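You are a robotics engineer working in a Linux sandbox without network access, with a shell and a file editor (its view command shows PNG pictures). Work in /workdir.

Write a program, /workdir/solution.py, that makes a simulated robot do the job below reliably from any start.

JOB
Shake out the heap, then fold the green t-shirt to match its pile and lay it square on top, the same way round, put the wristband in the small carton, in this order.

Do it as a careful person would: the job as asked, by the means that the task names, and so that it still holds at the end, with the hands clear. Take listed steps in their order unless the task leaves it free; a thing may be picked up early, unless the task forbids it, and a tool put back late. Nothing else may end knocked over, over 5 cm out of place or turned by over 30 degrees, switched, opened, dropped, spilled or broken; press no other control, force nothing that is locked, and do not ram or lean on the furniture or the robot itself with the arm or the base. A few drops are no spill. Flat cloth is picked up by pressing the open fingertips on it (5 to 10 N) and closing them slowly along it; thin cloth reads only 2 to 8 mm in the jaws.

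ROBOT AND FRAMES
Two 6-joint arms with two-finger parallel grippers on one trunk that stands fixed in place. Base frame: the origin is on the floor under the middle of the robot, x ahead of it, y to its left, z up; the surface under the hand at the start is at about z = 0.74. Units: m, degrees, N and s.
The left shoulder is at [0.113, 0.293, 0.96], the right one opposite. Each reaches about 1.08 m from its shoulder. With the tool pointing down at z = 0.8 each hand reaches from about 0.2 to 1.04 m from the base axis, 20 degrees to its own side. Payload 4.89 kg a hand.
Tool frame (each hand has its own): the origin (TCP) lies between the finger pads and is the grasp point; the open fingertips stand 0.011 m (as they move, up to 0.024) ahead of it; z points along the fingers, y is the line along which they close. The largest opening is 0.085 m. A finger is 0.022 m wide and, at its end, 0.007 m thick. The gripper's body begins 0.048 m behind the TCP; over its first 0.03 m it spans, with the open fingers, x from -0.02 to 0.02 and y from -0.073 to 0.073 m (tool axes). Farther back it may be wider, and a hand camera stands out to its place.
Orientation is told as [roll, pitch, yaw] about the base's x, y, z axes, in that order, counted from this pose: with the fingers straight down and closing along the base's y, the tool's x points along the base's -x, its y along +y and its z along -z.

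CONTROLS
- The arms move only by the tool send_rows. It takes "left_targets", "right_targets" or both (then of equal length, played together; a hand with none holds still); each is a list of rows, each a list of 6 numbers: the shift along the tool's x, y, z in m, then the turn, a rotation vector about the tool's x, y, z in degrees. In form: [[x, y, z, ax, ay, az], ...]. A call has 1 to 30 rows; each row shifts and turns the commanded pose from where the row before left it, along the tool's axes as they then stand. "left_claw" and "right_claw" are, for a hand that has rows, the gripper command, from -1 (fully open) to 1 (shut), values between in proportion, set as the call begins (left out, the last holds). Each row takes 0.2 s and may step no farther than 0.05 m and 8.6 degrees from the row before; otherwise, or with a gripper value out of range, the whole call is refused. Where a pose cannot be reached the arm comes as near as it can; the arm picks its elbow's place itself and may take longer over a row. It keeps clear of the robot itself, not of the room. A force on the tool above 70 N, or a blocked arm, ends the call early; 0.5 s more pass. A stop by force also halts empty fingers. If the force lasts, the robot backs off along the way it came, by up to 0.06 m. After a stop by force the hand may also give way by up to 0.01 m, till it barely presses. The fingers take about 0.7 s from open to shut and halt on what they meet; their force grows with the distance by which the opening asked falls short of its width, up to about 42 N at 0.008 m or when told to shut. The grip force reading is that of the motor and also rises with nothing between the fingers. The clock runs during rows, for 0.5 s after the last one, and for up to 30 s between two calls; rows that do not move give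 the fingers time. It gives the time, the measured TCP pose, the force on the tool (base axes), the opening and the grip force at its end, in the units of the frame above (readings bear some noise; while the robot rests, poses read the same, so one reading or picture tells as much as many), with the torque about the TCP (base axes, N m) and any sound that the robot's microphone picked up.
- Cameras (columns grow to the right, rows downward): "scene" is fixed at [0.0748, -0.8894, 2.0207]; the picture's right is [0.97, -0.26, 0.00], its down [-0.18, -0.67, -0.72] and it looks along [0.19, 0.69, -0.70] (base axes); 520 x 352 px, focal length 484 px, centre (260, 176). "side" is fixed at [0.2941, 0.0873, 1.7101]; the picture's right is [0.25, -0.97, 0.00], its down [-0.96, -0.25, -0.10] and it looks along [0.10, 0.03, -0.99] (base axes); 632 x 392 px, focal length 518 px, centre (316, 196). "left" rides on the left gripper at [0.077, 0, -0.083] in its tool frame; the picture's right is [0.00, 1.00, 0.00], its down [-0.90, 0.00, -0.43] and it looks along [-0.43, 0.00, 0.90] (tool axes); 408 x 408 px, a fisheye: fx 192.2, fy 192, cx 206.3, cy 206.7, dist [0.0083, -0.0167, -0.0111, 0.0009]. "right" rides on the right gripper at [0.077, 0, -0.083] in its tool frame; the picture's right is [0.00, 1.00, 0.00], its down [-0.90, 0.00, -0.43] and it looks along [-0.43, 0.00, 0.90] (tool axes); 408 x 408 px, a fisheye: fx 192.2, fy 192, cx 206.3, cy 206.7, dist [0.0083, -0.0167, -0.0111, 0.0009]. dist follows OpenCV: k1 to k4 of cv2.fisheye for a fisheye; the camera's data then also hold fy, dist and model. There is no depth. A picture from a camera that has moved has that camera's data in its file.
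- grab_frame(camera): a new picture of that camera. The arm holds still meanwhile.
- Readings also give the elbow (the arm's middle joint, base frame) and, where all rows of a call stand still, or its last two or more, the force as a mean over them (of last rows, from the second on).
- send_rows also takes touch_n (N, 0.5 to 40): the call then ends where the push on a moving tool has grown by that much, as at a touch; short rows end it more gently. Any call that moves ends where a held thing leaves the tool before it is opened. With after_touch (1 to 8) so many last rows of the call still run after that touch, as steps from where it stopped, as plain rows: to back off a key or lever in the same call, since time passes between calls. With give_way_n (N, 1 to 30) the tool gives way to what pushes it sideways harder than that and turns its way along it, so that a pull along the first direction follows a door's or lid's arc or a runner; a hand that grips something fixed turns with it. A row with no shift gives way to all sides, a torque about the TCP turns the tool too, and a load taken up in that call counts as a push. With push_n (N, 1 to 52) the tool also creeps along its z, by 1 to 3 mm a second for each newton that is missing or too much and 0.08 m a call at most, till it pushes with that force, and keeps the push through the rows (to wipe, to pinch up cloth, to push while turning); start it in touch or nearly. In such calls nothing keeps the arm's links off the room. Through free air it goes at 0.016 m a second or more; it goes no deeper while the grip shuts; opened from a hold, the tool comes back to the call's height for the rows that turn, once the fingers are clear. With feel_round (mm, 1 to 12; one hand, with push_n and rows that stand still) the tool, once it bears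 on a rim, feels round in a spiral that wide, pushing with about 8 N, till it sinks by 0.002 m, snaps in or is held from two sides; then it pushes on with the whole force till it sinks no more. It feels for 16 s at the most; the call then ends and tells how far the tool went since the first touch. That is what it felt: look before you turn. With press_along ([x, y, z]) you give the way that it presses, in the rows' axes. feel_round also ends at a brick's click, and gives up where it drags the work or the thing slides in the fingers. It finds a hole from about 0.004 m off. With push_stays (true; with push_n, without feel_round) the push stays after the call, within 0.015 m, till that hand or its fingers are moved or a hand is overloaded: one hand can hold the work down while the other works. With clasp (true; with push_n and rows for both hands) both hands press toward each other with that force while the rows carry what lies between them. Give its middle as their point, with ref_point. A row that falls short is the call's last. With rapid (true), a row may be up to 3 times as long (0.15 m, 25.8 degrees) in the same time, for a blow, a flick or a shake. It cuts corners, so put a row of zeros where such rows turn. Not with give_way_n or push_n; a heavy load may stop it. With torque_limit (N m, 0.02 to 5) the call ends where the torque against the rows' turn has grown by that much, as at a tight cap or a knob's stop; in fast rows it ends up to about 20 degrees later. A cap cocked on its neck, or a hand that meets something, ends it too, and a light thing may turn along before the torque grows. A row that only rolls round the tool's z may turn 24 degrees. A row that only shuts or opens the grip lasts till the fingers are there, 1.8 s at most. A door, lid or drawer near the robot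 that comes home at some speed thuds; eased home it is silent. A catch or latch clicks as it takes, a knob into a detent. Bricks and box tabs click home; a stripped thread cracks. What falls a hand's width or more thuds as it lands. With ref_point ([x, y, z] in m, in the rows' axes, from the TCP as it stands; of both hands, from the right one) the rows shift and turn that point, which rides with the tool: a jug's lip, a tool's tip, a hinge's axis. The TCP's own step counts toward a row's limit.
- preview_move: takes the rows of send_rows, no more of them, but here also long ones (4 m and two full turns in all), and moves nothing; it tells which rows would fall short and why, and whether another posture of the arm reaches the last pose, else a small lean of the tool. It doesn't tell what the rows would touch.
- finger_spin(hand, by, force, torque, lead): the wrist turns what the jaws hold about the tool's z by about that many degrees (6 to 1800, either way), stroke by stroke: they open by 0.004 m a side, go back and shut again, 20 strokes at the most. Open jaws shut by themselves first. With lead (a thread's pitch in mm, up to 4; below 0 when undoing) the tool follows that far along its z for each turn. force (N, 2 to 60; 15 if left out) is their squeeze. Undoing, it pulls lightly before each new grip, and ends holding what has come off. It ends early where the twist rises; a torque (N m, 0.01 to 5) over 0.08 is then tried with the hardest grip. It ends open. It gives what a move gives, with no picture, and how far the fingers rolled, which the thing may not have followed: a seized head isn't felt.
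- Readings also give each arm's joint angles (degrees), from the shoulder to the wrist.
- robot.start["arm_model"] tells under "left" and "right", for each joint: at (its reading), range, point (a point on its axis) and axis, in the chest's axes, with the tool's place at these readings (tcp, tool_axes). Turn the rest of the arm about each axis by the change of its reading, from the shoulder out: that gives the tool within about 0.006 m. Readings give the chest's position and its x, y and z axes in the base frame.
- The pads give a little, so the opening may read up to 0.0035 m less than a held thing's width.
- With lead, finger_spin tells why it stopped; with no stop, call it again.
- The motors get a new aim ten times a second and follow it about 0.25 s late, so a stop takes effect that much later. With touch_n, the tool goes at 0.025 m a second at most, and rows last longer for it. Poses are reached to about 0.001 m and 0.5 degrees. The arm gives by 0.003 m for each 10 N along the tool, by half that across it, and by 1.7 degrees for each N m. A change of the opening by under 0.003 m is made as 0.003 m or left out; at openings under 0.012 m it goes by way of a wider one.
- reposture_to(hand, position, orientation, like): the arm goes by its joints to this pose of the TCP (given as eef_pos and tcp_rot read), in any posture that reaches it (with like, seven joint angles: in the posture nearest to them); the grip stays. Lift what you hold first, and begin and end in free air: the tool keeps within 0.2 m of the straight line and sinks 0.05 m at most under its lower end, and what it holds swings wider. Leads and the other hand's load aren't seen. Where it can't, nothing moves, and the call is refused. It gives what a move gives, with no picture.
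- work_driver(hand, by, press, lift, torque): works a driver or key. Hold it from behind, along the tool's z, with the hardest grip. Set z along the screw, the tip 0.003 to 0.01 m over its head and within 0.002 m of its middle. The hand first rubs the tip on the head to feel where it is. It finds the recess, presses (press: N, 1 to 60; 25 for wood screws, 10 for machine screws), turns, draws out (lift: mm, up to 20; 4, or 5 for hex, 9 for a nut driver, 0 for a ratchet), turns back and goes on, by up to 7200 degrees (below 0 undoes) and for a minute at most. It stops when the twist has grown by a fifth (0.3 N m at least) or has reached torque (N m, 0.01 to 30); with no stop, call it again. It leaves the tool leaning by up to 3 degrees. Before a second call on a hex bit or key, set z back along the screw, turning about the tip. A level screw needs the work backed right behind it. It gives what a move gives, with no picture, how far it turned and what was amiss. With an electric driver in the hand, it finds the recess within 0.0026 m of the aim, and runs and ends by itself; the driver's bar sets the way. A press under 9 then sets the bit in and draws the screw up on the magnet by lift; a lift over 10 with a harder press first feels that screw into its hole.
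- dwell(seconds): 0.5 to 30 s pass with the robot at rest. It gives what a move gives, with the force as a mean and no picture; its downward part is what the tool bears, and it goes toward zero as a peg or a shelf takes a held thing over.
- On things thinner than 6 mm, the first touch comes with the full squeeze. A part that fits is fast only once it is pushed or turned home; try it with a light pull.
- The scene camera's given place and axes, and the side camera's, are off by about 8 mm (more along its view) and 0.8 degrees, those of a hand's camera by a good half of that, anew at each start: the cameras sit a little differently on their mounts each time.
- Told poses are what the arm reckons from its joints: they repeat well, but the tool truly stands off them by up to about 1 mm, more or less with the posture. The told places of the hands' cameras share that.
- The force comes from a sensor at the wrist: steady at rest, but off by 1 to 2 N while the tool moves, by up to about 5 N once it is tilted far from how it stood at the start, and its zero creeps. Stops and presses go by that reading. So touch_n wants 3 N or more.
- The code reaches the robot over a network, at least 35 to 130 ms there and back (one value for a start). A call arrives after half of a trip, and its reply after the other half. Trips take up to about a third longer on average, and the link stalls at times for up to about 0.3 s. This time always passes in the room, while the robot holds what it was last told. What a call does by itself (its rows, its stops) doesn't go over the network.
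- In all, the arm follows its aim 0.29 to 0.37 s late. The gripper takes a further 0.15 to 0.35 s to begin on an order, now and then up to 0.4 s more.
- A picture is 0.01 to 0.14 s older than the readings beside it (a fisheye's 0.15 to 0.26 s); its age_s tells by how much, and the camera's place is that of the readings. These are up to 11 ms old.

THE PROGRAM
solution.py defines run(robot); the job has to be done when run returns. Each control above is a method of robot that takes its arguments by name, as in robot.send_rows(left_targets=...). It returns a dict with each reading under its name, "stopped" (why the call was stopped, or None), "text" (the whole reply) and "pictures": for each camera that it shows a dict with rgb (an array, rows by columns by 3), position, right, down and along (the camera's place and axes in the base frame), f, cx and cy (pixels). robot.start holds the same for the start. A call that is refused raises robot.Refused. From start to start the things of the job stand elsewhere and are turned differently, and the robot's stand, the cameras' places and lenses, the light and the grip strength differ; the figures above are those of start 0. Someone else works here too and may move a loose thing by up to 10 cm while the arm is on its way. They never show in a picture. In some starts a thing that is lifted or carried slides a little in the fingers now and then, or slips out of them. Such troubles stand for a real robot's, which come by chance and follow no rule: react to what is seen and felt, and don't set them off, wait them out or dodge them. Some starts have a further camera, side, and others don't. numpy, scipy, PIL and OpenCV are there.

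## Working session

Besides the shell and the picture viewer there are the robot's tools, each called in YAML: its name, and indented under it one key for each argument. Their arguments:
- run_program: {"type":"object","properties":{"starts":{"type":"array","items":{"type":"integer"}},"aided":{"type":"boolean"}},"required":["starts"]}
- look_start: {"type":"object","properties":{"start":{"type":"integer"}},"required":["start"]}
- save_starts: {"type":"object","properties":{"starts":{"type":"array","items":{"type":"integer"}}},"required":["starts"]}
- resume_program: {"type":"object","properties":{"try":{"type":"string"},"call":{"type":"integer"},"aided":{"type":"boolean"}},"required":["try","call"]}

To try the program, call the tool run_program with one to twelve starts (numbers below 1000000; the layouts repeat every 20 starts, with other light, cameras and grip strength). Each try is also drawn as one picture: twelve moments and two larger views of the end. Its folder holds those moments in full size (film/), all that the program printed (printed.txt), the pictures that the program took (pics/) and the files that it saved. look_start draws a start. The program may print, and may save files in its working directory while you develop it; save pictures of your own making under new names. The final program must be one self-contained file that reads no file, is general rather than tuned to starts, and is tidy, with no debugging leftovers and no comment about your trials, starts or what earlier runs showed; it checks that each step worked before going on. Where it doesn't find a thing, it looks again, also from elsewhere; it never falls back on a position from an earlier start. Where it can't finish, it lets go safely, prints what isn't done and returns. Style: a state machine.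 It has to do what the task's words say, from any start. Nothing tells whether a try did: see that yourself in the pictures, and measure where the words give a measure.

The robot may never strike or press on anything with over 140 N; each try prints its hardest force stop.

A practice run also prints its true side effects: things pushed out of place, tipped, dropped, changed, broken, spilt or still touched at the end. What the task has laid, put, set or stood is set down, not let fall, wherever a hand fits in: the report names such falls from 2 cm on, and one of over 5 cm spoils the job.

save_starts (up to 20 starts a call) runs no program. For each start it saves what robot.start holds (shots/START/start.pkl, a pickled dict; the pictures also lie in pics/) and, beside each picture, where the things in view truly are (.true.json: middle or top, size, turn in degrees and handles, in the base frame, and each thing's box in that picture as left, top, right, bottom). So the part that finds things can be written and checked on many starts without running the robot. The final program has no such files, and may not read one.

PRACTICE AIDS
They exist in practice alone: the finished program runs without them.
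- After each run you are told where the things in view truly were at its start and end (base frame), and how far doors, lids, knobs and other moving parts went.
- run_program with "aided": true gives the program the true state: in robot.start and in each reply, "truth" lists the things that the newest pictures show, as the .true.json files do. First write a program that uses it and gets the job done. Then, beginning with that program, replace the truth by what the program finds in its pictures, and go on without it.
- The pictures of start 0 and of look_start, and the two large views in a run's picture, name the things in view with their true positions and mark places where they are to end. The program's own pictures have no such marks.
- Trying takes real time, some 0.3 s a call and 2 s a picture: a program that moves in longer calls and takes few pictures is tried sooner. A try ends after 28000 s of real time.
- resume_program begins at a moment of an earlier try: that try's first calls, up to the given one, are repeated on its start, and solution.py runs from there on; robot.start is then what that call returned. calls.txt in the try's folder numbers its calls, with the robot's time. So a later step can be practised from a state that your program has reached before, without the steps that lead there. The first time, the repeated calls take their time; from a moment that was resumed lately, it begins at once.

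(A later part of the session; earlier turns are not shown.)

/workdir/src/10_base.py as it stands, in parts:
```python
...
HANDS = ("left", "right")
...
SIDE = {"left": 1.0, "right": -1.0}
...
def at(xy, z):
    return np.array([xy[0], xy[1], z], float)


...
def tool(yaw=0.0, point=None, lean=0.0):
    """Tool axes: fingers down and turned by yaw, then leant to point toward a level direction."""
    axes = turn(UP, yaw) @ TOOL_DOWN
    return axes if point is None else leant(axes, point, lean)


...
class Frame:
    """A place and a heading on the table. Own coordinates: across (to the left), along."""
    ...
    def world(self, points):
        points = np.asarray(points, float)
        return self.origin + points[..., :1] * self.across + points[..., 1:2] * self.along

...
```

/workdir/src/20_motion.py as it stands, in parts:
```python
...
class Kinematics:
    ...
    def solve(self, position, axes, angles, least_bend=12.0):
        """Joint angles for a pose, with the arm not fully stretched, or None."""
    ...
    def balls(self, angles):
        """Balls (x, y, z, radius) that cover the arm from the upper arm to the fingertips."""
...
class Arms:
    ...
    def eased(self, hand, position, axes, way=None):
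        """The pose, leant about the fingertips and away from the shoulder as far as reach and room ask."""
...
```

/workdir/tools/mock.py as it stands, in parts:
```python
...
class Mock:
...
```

```bash
cd /workdir && cat > tmp/t9.py <<'E'
import sys,os,glob,json; sys.path.insert(0,'/workdir/tools')
from mock import *
globals().update(G)
m=Mock(12,[]); A=m.A; A.room.near,A.room.far,A.room.left=0.23,1.03,0.545
def clr(ps):
    B=[]
    for h in HANDS:
        q=A.arm[h].solve(*ps[h],A.arm[h].home*[0,1,1,1,1,0])
        if q is None: return np.nan,None
        B.append(A.arm[h].balls(q))
    a,b=B
    D=(np.linalg.norm(a[:, None, :3] - b[None, :, :3], axis=2) - a[:, None, 3] - b[None, :, 3])
    i,j=np.unravel_index(D.argmin(),D.shape)
    return D.min(),(int(i//8),int(j//8))
for o,a in (((0.41,-0.46),7),((0.365,-0.44),-5),((0.365,-0.44),10),((0.44,-0.42),26),((0.445,-0.455),-8)):
  P=Frame(o,a); print(o,a)
  for ll,lr in ((0,0),(20,0),(35,0),(20,-15)):
    out=[]
    for v,z in ((-0.12,1.04),(-0.08,0.98),(-0.04,0.94),(0,0.9),(0.05,0.84),(0.09,0.8)):
        ps={h:A.eased(h,at(P.world([0.075*SIDE[h],v]),z),tool(a-90*SIDE[h],-P.across,l),-P.across) for h,l in zip(HANDS,(ll,lr))}
        c=clr(ps); out.append('%6.3f%s'%c)
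    print('  lean',ll,lr,*out)
E
python tmp/t9.py
```

```text
(0.41, -0.46) 7
  lean 0 0  0.003(4, 3) -0.004(4, 3)  0.007(4, 3)  0.016(4, 3)  0.025(4, 3)  0.031(4, 4)
  lean 20 0  0.054(3, 0)  0.068(5, 3)  0.076(5, 3)  0.084(5, 3)  0.092(5, 3)  0.098(5, 3)
  lean 35 0  0.035(3, 0)  0.062(6, 0)  0.094(6, 0)  0.120(7, 7)  0.120(7, 7)  0.120(7, 7)
  lean 20 -15  0.014(3, 0)  0.047(3, 0)  0.078(3, 0)  0.108(3, 0)  0.120(7, 7)  0.120(7, 7)
(0.365, -0.44) -5
  lean 0 0 -0.013(4, 3)  0.005(4, 3)  0.019(4, 3)  0.029(4, 4)  0.037(4, 4)  0.041(4, 4)
  lean 20 0  0.028(7, 0)  0.038(6, 0)  0.063(6, 0)  0.096(5, 3)  0.099(5, 5)  0.099(5, 5)
  lean 35 0  0.021(6, 0)  0.034(6, 0)  0.062(6, 0)  0.106(6, 0)  0.120(7, 7)  0.120(7, 7)
  lean 20 -15 -0.002(3, 0)  0.016(6, 0)  0.051(6, 0)  0.090(6, 0)  0.120(7, 7)  0.120(7, 7)
(0.365, -0.44) 10
  lean 0 0 -0.031(4, 3) -0.017(4, 3) -0.003(4, 3)  0.008(4, 3)  0.019(4, 3)  0.025(4, 3)
  lean 20 0  0.009(8, 0)  0.025(6, 0)  0.046(6, 0)  0.077(5, 3)  0.087(5, 3)  0.093(5, 3)
  lean 35 0 -0.018(3, 0)  0.012(6, 0)  0.038(6, 0)  0.082(6, 0)  0.120(7, 7)  0.120(7, 7)
  lean 20 -15 -0.035(3, 0)  0.002(3, 0)  0.035(6, 0)  0.074(6, 0)  0.116(3, 0)  0.120(7, 7)
(0.44, -0.42) 26
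  lean 0 0 -0.005(4, 3) -0.017(4, 3) -0.007(4, 3)  0.002(4, 3)  0.010(4, 3)  0.017(4, 3)
  lean 20 0  0.050(3, 0)  0.057(5, 3)  0.065(5, 3)  0.072(5, 3)  0.079(5, 3)  0.085(5, 3)
  lean 35 0  0.027(3, 0)  0.059(4, 0)  0.090(4, 0)  0.117(5, 3)  0.120(7, 7)  0.120(7, 7)
  lean 20 -15  0.020(3, 0)  0.047(3, 0)  0.077(3, 0)  0.108(3, 0)  0.120(7, 7)  0.120(7, 7)
(0.445, -0.455) -8
  lean 0 0  0.023(4, 3)  0.032(4, 4)  0.038(4, 4)  0.042(4, 4)  0.067(4, 4)  0.096(5, 5)
  lean 20 0  0.090(5, 3)  0.098(5, 5)  0.099(5, 5)  0.099(5, 5)  0.098(5, 5)  0.098(5, 5)
  lean 35 0  0.109(6, 0)  0.120(7, 7)  0.120(7, 7)  0.120(7, 7)  0.120(7, 7)  0.120(7, 7)
  lean 20 -15  0.091(6, 0)  0.113(6, 0)  0.120(7, 7)  0.120(7, 7)  0.120(7, 7)  0.120(7, 7)
```

```bash
cd /workdir && ls && wc -l src/* && cat src/10_base.py src/15_dev.py src/20_motion.py
```

```text
dev
pics
runs
shots
solution.py
src
start0
tmp
tools
   90 src/10_base.py
    2 src/15_dev.py
  198 src/20_motion.py
  121 src/30_vision.py
  113 src/40_shirt.py
   56 src/50_things.py
    8 src/55_exp.py
  481 src/60_job.py
 1069 total
import time, pickle  #DEV
from collections import Counter

import cv2
import numpy as np
from scipy import ndimage
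from scipy.spatial.transform import Rotation

HANDS = ("left", "right")
OTHER = {"left": "right", "right": "left"}
SIDE = {"left": 1.0, "right": -1.0}
UP = np.array([0.0, 0.0, 1.0])
TOOL_DOWN = np.diag([-1.0, 1.0, -1.0])
MAX_OPENING = 0.085
TIP = 0.023                 # fingertips ahead of the TCP, jaws half shut or more
SHUT_TIP = 0.0245
GIVE = 0.0003               # the arm's give along the tool, m per N
PINCH = 0.045               # the opening from which an edge of cloth is pinched
TAUT = 2.0                  # the pull at which cloth counts as taut, N
FAST = 0.085                # the length of a row through free air
TABLE_DEPTH = 0.80
SHELF_DEPTH, SHELF_HEIGHT = 0.25, 0.56      # the shelf on the far wall, over the table
FREE_BEHIND = 0.24          # free room behind the robot's middle
PATIENCE = {"assess": 30, "shake": 10, "spread": 8}     # how often a state is entered at most


def say(*a):  #DEV
    with open("log.txt", "a") as f: print(*a, file=f)  #DEV


# ------------------------------------------------------------------ geometry

def unit(v):
    v = np.asarray(v, float)
    return v / (np.linalg.norm(v) + 1e-12)


def heading(degrees):
    return np.array([np.cos(np.radians(degrees)), np.sin(np.radians(degrees))])


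def bearing(v):
    return float(np.degrees(np.arctan2(v[1], v[0])))


def wrap(degrees, period=360.0):
    return (degrees + period / 2) % period - period / 2


def at(xy, z):
    return np.array([xy[0], xy[1], z], float)


def turn(axis, degrees):
    return Rotation.from_rotvec(unit(axis) * np.radians(degrees)).as_matrix()


def tool(yaw=0.0, point=None, lean=0.0):
    """Tool axes: fingers down and turned by yaw, then leant to point toward a level direction."""
    axes = turn(UP, yaw) @ TOOL_DOWN
    return axes if point is None else leant(axes, point, lean)


def leant(axes, point, lean):
    return turn(np.cross(at(point, 0.0), UP), lean) @ axes


class Frame:
    """A place and a heading on the table. Own coordinates: across (to the left), along."""

    def __init__(self, origin, angle):
        self.origin, self.angle = np.array(origin[:2], float), float(angle)
        self.along, self.across = heading(angle), heading(angle + 90)

    def world(self, points):
        points = np.asarray(points, float)
        return self.origin + points[..., :1] * self.across + points[..., 1:2] * self.along

    def own(self, points):
        d = np.asarray(points, float)[..., :2] - self.origin
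        return np.stack([d @ self.across, d @ self.along], -1)


def resample(line, spacing):
    line = np.asarray(line, float)
    s = np.r_[0, np.cumsum(np.linalg.norm(np.diff(line, axis=0), axis=1))]
    t = np.linspace(0, s[-1], max(int(s[-1] / spacing), 1) + 1)
    return np.stack([np.interp(t, s, line[:, k]) for k in range(line.shape[1])], 1)


ARM_MODEL = {'left': {'at': [-22.56, -27.4, 0.0, 123.3, 95.87, 89.98, -22.54], 'range': [[-170.0, 170.0], [-95.0, 112.0], [0.0, 0.0], [2.0, 164.0], [-66.0, 273.0], [-170.0, 170.0], [-175.0, 175.0]], 'point': [[0.06, 0.42, 0.0], [0.113, 0.2926, 0.0], [0.113, 0.2926, 0.0], [-0.1179, 0.3385, 0.3773], [0.2421, 0.4881, 0.3371], [0.2909, 0.3708, 0.3371], [0.3832, 0.4091, 0.237]], 'axis': [[0.0, 0.0, -1.0], [-0.3837, 0.9235, 0.0], [0.0, 0.0, 0.0], [-0.3837, 0.9235, 0.0], [0.3837, -0.9235, 0.0], [0.9235, 0.3837, -0.0005], [0.0003, 0.0005, 1.0]], 'slides': [False, False, False, False, False, False, False], 'tcp': [0.3832, 0.4091, 0.095], 'tool_axes': [[-1.0, -0.0004, 0.0003], [-0.0004, 1.0, -0.0005], [-0.0003, -0.0005, -1.0]]}, 'right': {'at': [22.91, 16.59, 0.0, 90.71, 107.36, 90.0, 22.92], 'range': [[-170.0, 170.0], [-95.0, 112.0], [0.0, 0.0], [2.0, 164.0], [-66.0, 273.0], [-170.0, 170.0], [-175.0, 175.0]], 'point': [[0.06, -0.42, 0.0], [0.0063, -0.2929, 0.0], [0.0063, -0.2929, 0.0], [0.169, -0.3663, 0.4073], [0.5138, -0.2206, 0.2908], [0.4644, -0.1036, 0.2908], [0.5566, -0.0647, 0.1909]], 'axis': [[0.0, 0.0, 1.0], [-0.3893, 0.9211, 0.0], [0.0, 0.0, 0.0], [-0.3893, 0.9211, 0.0], [0.3893, -0.9211, 0.0], [-0.9211, -0.3893, -0.0011], [0.001, 0.0004, -1.0]], 'slides': [False, False, False, False, False, False, False], 'tcp': [0.5567, -0.0646, 0.0488], 'tool_axes': [[-1.0, 0.0002, -0.001], [0.0002, 1.0, 0.0004], [0.001, 0.0004, -1.0]]}}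  #DEV
LAYOUTS = [[0.3832, 0.4091, 1.0549], [0.3897, 0.4027, 1.0241], [0.4582, 0.323, 1.0887], [0.459, 0.3215, 1.0991], [0.4316, 0.3576, 1.1061], [0.3797, 0.4126, 1.0722], [0.3986, 0.3938, 1.1127], [0.4005, 0.3921, 1.0831], [0.4692, 0.3652, 1.0887], [0.3862, 0.407, 1.0261], [0.4207, 0.3701, 1.0473], [0.4431, 0.4112, 1.0912], [0.4031, 0.3894, 1.0558], [0.3678, 0.4954, 1.0465], [0.3945, 0.3979, 1.0675], [0.3753, 0.4172, 1.0678], [0.412, 0.3797, 1.0277], [0.4893, 0.3888, 1.0689], [0.4342, 0.3543, 1.0527], [0.5193, 0.371, 1.0295]]  #DEV
# -------------------------------------------------------------------- motion

class Setback(Exception):
    """A step did not go as planned; the hands let go and the table is looked at anew."""


class Room:
    """What the arms have to keep clear of. The edges are filled in from a picture."""

    def __init__(self):
        self.table = 0.74
        self.near, self.far, self.left = 0.18, 0.98, 0.68

    def admits(self, balls):
        x, y, z, radius = balls.T
        under_shelf = (x + radius > self.far - SHELF_DEPTH) & (z + radius > self.table + SHELF_HEIGHT)
        at_wall = (x + radius > self.far) | (y + radius > self.left + 0.015)
        return not np.any(under_shelf | at_wall | (x - radius < -FREE_BEHIND))


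class Kinematics:
    """One arm, from the model that the robot gives of itself."""

    def __init__(self, model, chest):
        joints = [k for k, (low, high) in enumerate(model["range"]) if high > low]
        self.home, self.limits, self.points, self.axes = (
            np.array(model[key], float)[joints] for key in ("at", "range", "point", "axis"))
        self.joints = joints
        self.points += chest
        self.tcp, self.tool = np.array(model["tcp"]) + chest, np.array(model["tool_axes"]).T

    def forward(self, angles):
        turns = Rotation.from_rotvec(self.axes * np.radians(angles - self.home)[:, None]).as_matrix()
        axes, shift, points, lines = np.eye(3), np.zeros(3), [], []
        for point, line, step in zip(self.points, self.axes, turns):
            points.append(axes @ point + shift)
            lines.append(axes @ line)
            shift, axes = shift + axes @ (point - step @ point), axes @ step
        return axes @ self.tcp + shift, axes @ self.tool, np.array(points), np.array(lines)

    def solve(self, position, axes, angles, least_bend=12.0):
        """Joint angles for a pose, with the arm not fully stretched, or None."""
        for _ in range(30):
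            tcp, now, points, lines = self.forward(angles)
            error = np.r_[position - tcp, 0.3 * Rotation.from_matrix(axes @ now.T).as_rotvec()]
            if np.linalg.norm(error) < 0.001:
                return angles if angles[2] > least_bend else None
            rates = np.r_[np.cross(lines, tcp - points).T, 0.3 * lines.T]
            step = np.degrees(rates.T @ np.linalg.solve(rates @ rates.T + 1e-4 * np.eye(6), error))
            angles = np.clip(angles + step * min(1, 30 / np.abs(step).max()), *self.limits.T)
        return None

    def balls(self, angles):
        """Balls (x, y, z, radius) that cover the arm from the upper arm to the fingertips."""
        tcp, axes, points, _ = self.forward(angles)
        ahead, side = axes[:, 2], unit((points[1] - points[0]) * [1, 1, 0])
        wrist, elbow = tcp - 0.242 * ahead, points[2] + 0.131 * side
        links = [(points[1], elbow, 0.055), (elbow, points[2], 0.062), (points[2], points[3], 0.045),
                 (points[3] + 0.02 * unit(points[3] - points[4]), points[4], 0.045),
                 (points[4], wrist, 0.045), (wrist - 0.02 * ahead, tcp - 0.1 * ahead, 0.043),
                 (tcp - 0.07 * ahead - 0.035 * axes[:, 1], tcp - 0.07 * ahead + 0.035 * axes[:, 1], 0.025),
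                 (tcp, tcp - 0.07 * ahead, 0.015), (tcp - 0.1 * ahead, tcp - 0.09 * ahead + 0.08 * axes[:, 0], 0.02)]
        share = np.linspace(0, 1, 8)[:, None]
        return np.vstack([np.c_[a + share * (b - a), np.full(8, radius)] for a, b, radius in links])


class Arms:
    """Both arms, moved by poses (position, axes) in the base frame."""

    def __init__(self, robot, room):
        self.robot, self.room, self.reading = robot, room, robot.start
        model = robot.start["arm_model"]  #FINAL
        model = robot.start.get("arm_model") or ARM_MODEL  #DEV
        self.arm = {h: Kinematics(model[h], np.array(robot.start["chest position"])) for h in HANDS}
        self.pose = {h: self.measured(h) for h in HANDS}
        self.gripping = set()
        self.t0, self.calls = time.time(), 0  #DEV

    def measured(self, hand):
        axes = Rotation.from_euler("xyz", self.reading[hand + "_tcp_rot"], degrees=True).as_matrix()
        return np.array(self.reading[hand + "_eef_pos"], float), axes @ TOOL_DOWN

    def position(self, hand):
        return self.pose[hand][0]

    def axes(self, hand):
        return self.pose[hand][1]

    def opening(self, hand):
        return self.reading[hand + "_gripper_width"]

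    def force(self, hand):
        return np.array(self.reading[hand + "_contact_force"], float)

    def angles(self, hand):
        return np.array(self.reading[hand + "_joint angles"], float)[self.arm[hand].joints]

    def holds(self, hand):
        return hand in self.gripping and self.opening(hand) > 0.0008

    def admits(self, hand, pose):
        angles = self.arm[hand].solve(*pose, self.arm[hand].home * [0, 1, 1, 1, 1, 0], least_bend=20.0)
        return angles is not None and self.room.admits(self.arm[hand].balls(angles))

    def eased(self, hand, position, axes, way=None):
        """The pose, leant about the fingertips and away from the shoulder as far as reach and room ask."""
        way = np.asarray(position)[:2] - self.arm[hand].points[0, :2] if way is None else way
        for lean in range(0, 61, 5):
            tilted = leant(axes, way, lean)
            pose = position + TIP * (axes - tilted)[:, 2], tilted
            if self.admits(hand, pose):
                break
        return pose

    def plan(self, stations, step, turn_step):
        """One pose for each row and hand. A station names poses by hand, and may set step or rows."""
        paths = {h: [self.pose[h]] for h in HANDS if any(h in station for station in stations)}
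        for station in stations:
            legs = {}
            for hand, path in paths.items():
                position, axes = station.get(hand, path[-1])
                legs[hand] = position - path[-1][0], Rotation.from_matrix(path[-1][1].T @ axes).as_rotvec()
            rows = int(np.ceil(max([station.get("rows", 1)] + [
                max(np.linalg.norm(shift) / station.get("step", step), np.degrees(np.linalg.norm(spin)) / turn_step)
                for shift, spin in legs.values()])))
            for hand, (shift, spin) in legs.items():
                position, axes = paths[hand][-1]
                paths[hand] += [(position + shift * k / rows, axes @ Rotation.from_rotvec(spin * k / rows).as_matrix())
                                for k in range(1, rows + 1)]
        return paths

    def objection(self, paths):
        """Why the paths can't be gone, or None."""
        angles = {h: self.angles(h) for h in HANDS}
        balls = {h: self.arm[h].balls(angles[h]) for h in HANDS}
        for k in range(1, len(next(iter(paths.values())))):
            for hand, path in paths.items():
                angles[hand] = self.arm[hand].solve(*path[k], angles[hand])
                if angles[hand] is None:
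                    return f"the {hand} hand can't reach {np.round(path[k][0], 2)}"
                balls[hand] = self.arm[hand].balls(angles[hand])
                if not self.room.admits(balls[hand]):
                    return f"the {hand} arm would meet the room at {np.round(path[k][0], 2)}"
            a, b = balls["left"], balls["right"]
            if (np.linalg.norm(a[:, None, :3] - b[None, :, :3], axis=2) - a[:, None, 3] - b[None, :, 3]).min() < 0.005:
                return "the arms would meet"
        return None

    def can(self, *stations):
        return self.objection(self.plan(stations, 0.08, 20.0)) is None

    def move(self, *stations, step=0.048, jaws=None, **options):
        """Goes through the stations. True if it was stopped by the touch that was asked for."""
        rapid = max(station.get("step", step) for station in stations) > 0.05
        paths = self.plan(stations, step, 16.0 if rapid else 8.4)
        objection = self.objection(paths)
        if objection:
            raise Setback(objection)
        if rapid:
            options["rapid"] = True
        for hand, opening in (jaws or {}).items():
            options[hand + "_claw"] = 1 - 2 * opening / MAX_OPENING
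        for first in range(0, len(next(iter(paths.values()))) - 1, 30):
            pieces = {hand: path[first:first + 31] for hand, path in paths.items()}
            rows = {hand + "_targets": [[*map(float, a.T @ (q - p)),
                                         *map(float, Rotation.from_matrix(a.T @ b).as_rotvec(degrees=True))]
                                        for (p, a), (q, b) in zip(piece, piece[1:])]
                    for hand, piece in pieces.items()}
            self.reading = self.robot.send_rows(**rows, **options)
            self.pose.update({hand: piece[-1] for hand, piece in pieces.items()})
            self.log(pieces)  #DEV
            stop = self.reading["stopped"]
            short = any(np.linalg.norm(self.measured(h)[0] - self.position(h)) > 0.02 for h in pieces)
            if stop or short:
                self.pose.update({hand: self.measured(hand) for hand in pieces})
                if "touch_n" in options and stop:
                    return True
                say(self.reading["text"])  #DEV
                raise Setback(stop or "an arm fell short")
        return False

    def set_jaws(self, hands, opening, gripping=False):
        self.gripping = self.gripping | set(hands) if gripping else self.gripping - set(hands)
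        self.move({hand: self.pose[hand] for hand in hands}, jaws={hand: opening for hand in hands})

    def shifted(self, hands, by):
        return {hand: (self.position(hand) + by, self.axes(hand)) for hand in hands}

    def picture(self, hand):
        reply = self.robot.grab_frame(camera=hand)
        self.truth = reply.get("truth"); self.calls += 1  #DEV
        return reply["pictures"][hand]

    def log(self, hands):  #DEV
        r = self.reading; self.calls += 1  #DEV
        say("    #%d t%.1f r%.0f" % (self.calls, r["time_s"], time.time() - self.t0), *["%s %s %s w%.1f F%s" % (h[0], np.round(r[h + "_eef_pos"], 3).tolist(), [round(v) for v in r[h + "_tcp_rot"]], 1000 * self.opening(h), [round(v) for v in self.force(h)]) for h in hands], r["stopped"] or "", *[x for x in r["text"].split("\n") if ":" not in x])  #DEV
```

```bash
cd /workdir && cat src/30_vision.py src/40_shirt.py
```

```text
# -------------------------------------------------------------------- vision

CELL = 0.002
X_FAR, X_NEAR, Y_LEFT, Y_RIGHT = 1.14, 0.12, 0.72, -0.82
GRID = np.stack(np.meshgrid(np.arange(X_FAR, X_NEAR, -CELL), np.arange(Y_LEFT, Y_RIGHT, -CELL),
                            indexing="ij"), -1).astype(np.float32)
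RING = 0.035 * np.array([heading(angle) for angle in range(0, 360, 10)])


def to_cell(points):
    points = np.asarray(points, float)
    return np.stack([(Y_LEFT - points[..., 1]) / CELL, (X_FAR - points[..., 0]) / CELL], -1)


def from_cell(cells):
    cells = np.asarray(cells, float)
    return np.stack([X_FAR - cells[..., 1] * CELL, Y_LEFT - cells[..., 0] * CELL], -1)


def sample(image, points):
    cells = to_cell(points)
    return ndimage.map_coordinates(image, [cells[..., 1], cells[..., 0]], order=1, mode="nearest")


def filled(polygon):
    mask = np.zeros(GRID.shape[:2], np.uint8)
    cv2.fillPoly(mask, [np.round(to_cell(polygon) * 16).astype(np.int32)], 1, shift=4)
    return mask > 0


def disc(radius):
    size = 2 * int(round(radius / CELL)) + 1
    return cv2.getStructuringElement(cv2.MORPH_ELLIPSE, (size, size))


def grown(mask, by):
    grow = cv2.dilate if by > 0 else cv2.erode
    return grow(mask.astype(np.uint8), disc(abs(by))) > 0


def patches(mask, least_area):
    """The connected parts of a mask, holes filled, largest first."""
    contours, _ = cv2.findContours(mask.astype(np.uint8), cv2.RETR_EXTERNAL, cv2.CHAIN_APPROX_NONE)
    contours = [c for c in contours if cv2.contourArea(c) * CELL ** 2 >= least_area]
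    return [Patch(c) for c in sorted(contours, key=cv2.contourArea, reverse=True)]


class Patch:
    """A region of the table, as a mask and as an outline."""

    def __init__(self, contour):
        mask = np.zeros(GRID.shape[:2], np.uint8)
        cv2.drawContours(mask, [contour], -1, 1, cv2.FILLED)
        self.mask = mask > 0
        self.points = GRID[self.mask].astype(float)
        self.area = len(self.points) * CELL ** 2
        self.centre = self.points.mean(0)
        line = ndimage.gaussian_filter1d(from_cell(contour[:, 0]), 1.0, axis=0, mode="wrap")
        self.outline = resample(np.vstack([line, line[:1]]), 0.003)[:-1]
        self._distance = None

    def distance(self, points):
        """Signed distance to the outline, negative inside."""
        if self._distance is None:
            inside = self.mask.astype(np.uint8)
            field = (cv2.distanceTransform(1 - inside, cv2.DIST_L2, 5)
                     - cv2.distanceTransform(inside, cv2.DIST_L2, 5))
            self._distance = cv2.GaussianBlur((field - 0.5 * np.sign(field)) * CELL, (0, 0), 0.8)
        return sample(self._distance, points)

    def inward(self, point, reach=0.035):
        """The direction from a point of the outline into the region."""
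        near = self.points[np.linalg.norm(self.points - point, axis=1) < reach]
        return unit((near.mean(0) if len(near) else self.centre) - point)

    def nearest(self, point):
        return self.outline[np.argmin(np.linalg.norm(self.outline - point, axis=1))]


def project(camera, points):
    """Picture columns and rows of points of the base frame, and whether they are in view."""
    axes = np.array([camera["right"], camera["down"], camera["along"]], np.float32)
    x, y, z = np.moveaxis((points - np.asarray(camera["position"], np.float32)) @ axes.T, -1, 0)
    radius = np.hypot(x, y) + 1e-9
    angle = np.arctan2(radius, z)
    k1, k2, k3, k4 = (float(k) for k in camera["dist"])
    square = angle * angle
    scale = angle * (1 + square * (k1 + square * (k2 + square * (k3 + square * k4)))) / radius
    return camera["cx"] + camera["f"] * scale * x, camera["cy"] + camera["fy"] * scale * y, angle < 1.07


class TopView:
    """A hand camera's picture, drawn from straight above on a level plane."""

    def __init__(self, camera, z):
        self.camera, self.z = camera, z
        self.eye = np.asarray(camera["position"], float)
        column, row, self.seen = project(camera, np.dstack([GRID, np.full(GRID.shape[:2], z, np.float32)]))
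        picture = np.asarray(camera["rgb"], np.float32)
        self.rgb = cv2.remap(picture, column.astype(np.float32), row.astype(np.float32), cv2.INTER_LINEAR)
        self.rgb *= self.seen[..., None]
        colours = self.rgb[::6, ::6][self.seen[::6, ::6]]
        pale = colours[np.ptp(colours, axis=1) < 0.35 * colours.max(1)]
        bright = pale[pale.sum(1) >= np.percentile(pale.sum(1), 40)]
        self.colour = cv2.GaussianBlur(self.rgb / np.median(bright, axis=0).astype(np.float32), (0, 0), 0.7)
        self.red, self.green, self.blue = np.moveaxis(self.colour, -1, 0)

    def cloth(self):
        tint = (self.green - self.red) / (self.green + 0.04)
        mask = (tint > 0.22) & (self.green - self.blue > 0.1 * self.green + 0.01) & (self.green > 0.07)
        return cv2.morphologyEx(mask.astype(np.uint8), cv2.MORPH_OPEN, disc(CELL)) > 0

    def raised(self, points, z):
        """Where points of this view truly lie if they are at the height z."""
        return self.eye[:2] + (np.asarray(points) - self.eye[:2]) * (self.eye[2] - z) / (self.eye[2] - self.z)

    def lowered(self, points, z):
        """Where points at the height z show in this view."""
        return self.eye[:2] + (np.asarray(points) - self.eye[:2]) * (self.eye[2] - self.z) / (self.eye[2] - z)


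# ------------------------------------------------------------- shirt outline

# Half of the flat shirt, from the middle of the collar's top: across, and along toward the hem.
NECK, COLLAR, SEAM, ARM = (0.0, 0.016), (0.055, 0.0), (0.145, 0.050), (0.190, 0.076)
CUFF_TOP, CUFF_LOW, ARMPIT, HEM = (0.259, 0.129), (0.208, 0.199), (0.168, 0.186), (0.168, 0.472)
NECKLINE = [NECK, (0.022, 0.014), (0.042, 0.008), COLLAR]


def mirrored(points, side=-1.0):
    return np.asarray(points, float) * [side, 1.0]


def traced(half, spacing=0.008):
    """Points and outward normals along a piece of the outline and its mirror image."""
    line = resample(np.vstack([mirrored(half)[:0:-1], half]), spacing)
    tangent = np.gradient(line, axis=0)
    tangent /= np.linalg.norm(tangent, axis=1, keepdims=True)
    return line, np.stack([tangent[:, 1], -tangent[:, 0]], 1)


def snapped(patch, frame, points, slack=0.006, rounds=12):
    """The frame moved so that the given own points come onto the patch's outline."""
    for _ in range(rounds):
        world = frame.world(points)
        gap = patch.distance(world)
        slope = np.stack([patch.distance(world + d) - patch.distance(world - d)
                          for d in np.eye(2) * CELL], 1) / (2 * CELL)
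        arm = world - frame.origin
        rows = np.c_[slope, arm[:, 0] * slope[:, 1] - arm[:, 1] * slope[:, 0]]
        weighted = rows.T / (1 + (gap / slack) ** 2) ** 2
        step = -np.linalg.solve(weighted @ rows + np.diag([0.3, 0.3, 0.003]), weighted @ gap)
        frame = Frame(frame.origin + step[:2], frame.angle + np.degrees(step[2]))
    return frame


def misfit(patch, world, normals, cap=0.012):
    """0 for a point that lies on the outline and faces its way, up to 1 for one that does not."""
    outward = (patch.distance(world + 0.005 * normals) - patch.distance(world - 0.005 * normals)) / 0.01
    return np.minimum(np.abs(patch.distance(world)) / cap + np.clip(0.9 - outward, 0, 2), 1.0)


def find_shoulders(patch):
    """The frame in which collar and shoulders best fit the outline, and the misfit of the three."""
    points, normals = traced(NECKLINE + [SEAM, ARM])
    parts = [np.abs(points[:, 0]) < 0.065, points[:, 0] >= 0.065, points[:, 0] <= -0.065]

    def rate(costs):
        return np.stack([costs[..., part].mean(-1) for part in parts], -1)

    def turned(vectors, angle):
        c, s = np.cos(angle)[..., None], np.sin(angle)[..., None]
        return np.stack([vectors[:, 1] * c - vectors[:, 0] * s, vectors[:, 1] * s + vectors[:, 0] * c], -1)

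    line = patch.outline
    chord = (np.roll(line, -12, 0) - np.roll(line, 12, 0))[::2]
    angles = np.arctan2(chord[:, 1], chord[:, 0]) + np.pi / 2
    inward = np.c_[np.cos(angles), np.sin(angles)]
    angles += np.pi * (patch.distance(line[::2] + 0.01 * inward) > patch.distance(line[::2] - 0.01 * inward))
    angles = (angles[:, None] + np.radians([-16, -8, 0, 8, 16])).ravel()
    origins = np.repeat(line[::2], 5, 0) - NECK[1] * np.c_[np.cos(angles), np.sin(angles)]
    coarse = rate(misfit(patch, origins[:, None] + turned(points, angles), turned(normals, angles), 0.025))
    best = None
    for k in np.argsort(2 * coarse[:, 0] + coarse[:, 1:].min(1) + 0.5 * coarse[:, 1:].max(1))[:8]:
        frame = snapped(patch, Frame(origins[k], np.degrees(angles[k])), points)
        costs = [misfit(patch, frame.world(points[parts[0]]), frame.world(normals[parts[0]]) - frame.origin).mean()]
        grips = []
        for side, part in ((1, parts[1]), (-1, parts[2])):
            hinge = mirrored(COLLAR, side)
            swung = [Frame(frame.world(hinge), frame.angle + swing) for swing in range(-15, 16, 3)]
            fits = [misfit(patch, f.world(points[part] - hinge), f.world(normals[part]) - f.origin).mean()
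                    for f in swung]
            costs.append(min(fits))
            grips.append(swung[int(np.argmin(fits))])
        if best is None or np.dot(costs, [2, 1, 1]) < np.dot(best[1], [2, 1, 1]):
            best = frame, np.array(costs), grips
    return best


class Layout:
    """A t-shirt that lies open: its own frame, from the collar to the middle of the hem, and its outline in it."""

    def __init__(self, patch, collar):
        own = collar.own(patch.points)
        low = own[(own[:, 1] > 0.36) & (own[:, 1] < 0.42)]
        drift = (low[:, 0].min() + low[:, 0].max()) / 2 if len(low) else 0.0
        self.frame = Frame(collar.origin, collar.angle + np.degrees(np.arctan2(drift, 0.39)))
        self.patch, self.points, self.outline = patch, self.frame.own(patch.points), self.frame.own(patch.outline)

    def edge(self, side, along):
        """How far out the cloth reaches on one side, at a distance from the collar."""
        near = self.outline[np.abs(self.outline[:, 1] - along) < 0.006, 0]
        return float(np.max(side * near)) if len(near) else 0.0

    def end(self, across, way=1.0):
        """Where the cloth ends toward the hem, or toward the collar, at a distance from the middle."""
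        near = self.outline[np.abs(self.outline[:, 0] - across) < 0.006, 1]
        return way * float(np.max(way * near)) if len(near) else 0.0

    def sleeve(self, side):
        """The share of a sleeve that lies outside the body."""
        shape = np.array([(0.18, 0.07), CUFF_TOP, CUFF_LOW, (0.18, 0.19)], np.float32)
        out = (side * self.points[:, 0] > 0.18) & (self.points[:, 1] < 0.24)
        return out.sum() * CELL ** 2 / cv2.contourArea(shape)

    def cuff(self, side):
        """The middle of a sleeve's end, and the direction into the sleeve."""
        outward = mirrored(heading(32), side)
        line = self.outline[(self.outline[:, 1] < 0.24) & (side * self.outline[:, 0] > 0.1)]
        reach = line @ outward
        point = self.patch.nearest(self.frame.world(line[reach > reach.max() - 0.012].mean(0)))
        return point, self.patch.inward(point, 0.025)
```

```bash
cd /workdir && cat src/50_things.py src/55_exp.py; cat tools/build.py
```

```text
# ------------------------------------------------------ table, pile and carton

def table_edges(view):
    """The near and the left edge of the table, from the steps in brightness."""
    grey = np.where(view.seen & ~grown(view.cloth(), 0.01), np.log(view.blue + 0.1), np.inf)
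    xs, ys = GRID[:, 0, 0], GRID[0, :, 1]

    def drops(lines):
        counts = np.isfinite(lines).sum(1)
        profile = np.where(counts > 20, np.sort(lines, 1)[np.arange(len(lines)), counts // 3], np.nan)
        return np.nan_to_num(np.roll(profile, 3) - np.roll(profile, -3))

    step = drops(grey[:, np.abs(ys - view.eye[1]) < 0.3]) * ((xs > 0.14) & (xs < 0.36))
    first = np.argmax(step > 0.5 * step.max())
    near = float(xs[first + np.argmax(step[first:first + 6])])
    step = -drops(grey[(xs > near + 0.02) & (xs < near + 0.4)].T) * ((ys > 0.45) & (ys < 0.7))
    return near, float(ys[np.argmax(step)])


def boxed(points):
    """The smallest rectangle round points: a frame at its middle that heads away, and its sizes."""
    centre, size, angle = cv2.minAreaRect(np.asarray(points, np.float32))
    frame = Frame(centre, wrap(angle, 90.0))
    return frame, np.ptp(frame.own(points), axis=0)


def corners(frame, size):
    return frame.world(np.array([[1, 1], [-1, 1], [-1, -1], [1, -1]]) * np.asarray(size) / 2)


def band_mask(view):
    warm = np.minimum(view.red, view.green)
    mask = (view.blue < 0.55 * warm) & (view.green > 0.78 * view.red) & (view.red > 0.85 * view.green) & (warm > 0.12)
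    return cv2.morphologyEx(mask.astype(np.uint8), cv2.MORPH_CLOSE, disc(0.008)) > 0


def carton_mask(view):
    return ((view.green < 0.82 * view.red) & (view.blue < 0.68 * view.red) & (view.green > 0.45 * view.red)
            & (view.red > 0.12))


def print_of(view, patch):
    """The points of the pale print that lie within a patch of cloth."""
    pale = view.red > 0.5 * (np.median(view.red[patch.mask]) + np.median(view.red[grown(patch.mask, 0.03) & ~patch.mask]))
    return GRID[pale & grown(patch.mask, -0.012)].astype(float)


def height_between(first, second, region):
    """The height of a level, patterned region, from two views of it."""
    points = GRID[filled(region)].astype(float)
    heights = first.z + np.arange(-0.05, 0.06, 0.001)
    own = sample(first.red, points)
    scores = [np.corrcoef(own, sample(second.red, second.lowered(first.raised(points, z), z)))[0, 1] for z in heights]
    return float(heights[np.argmax(scores)])


RESUME_FROM, RESUME_STATE = "", None  #DEV
PATIENCE.update(spread=4, shake=5)  #DEV
def OPENING(job): return 0.035  #DEV
def INSET(job): return 0.005  #DEV
def SHORT(job): return 0.012  #DEV
def LEAN(job): return 30  #DEV
def PK_OPEN(job): return 0.055  #DEV
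def PK_INSET(job): return 0.012  #DEV
import glob,sys,re
final='final' in sys.argv
out=[]
for f in sorted(glob.glob('/workdir/src/[0-9]*.py')):
    for l in open(f):
        t=l.rstrip('\n')
        if t.endswith('#DEV'):
            if not final: out.append(t)
        elif t.endswith('#FINAL'):
            if final: out.append(t[:-6].rstrip())
        else: out.append(t)
s='\n'.join(out)+'\n'
if final:
    s=re.sub(r'\n{4,}','\n\n\n',s); s=re.sub(r'\n\n\n(    )',r'\n\n\1',s).lstrip('\n')
open(sys.argv[2] if len(sys.argv)>2 else '/workdir/solution.py','w').write(s)
compile(s,'s','exec'); print(len(s.split('\n')),'lines')
```

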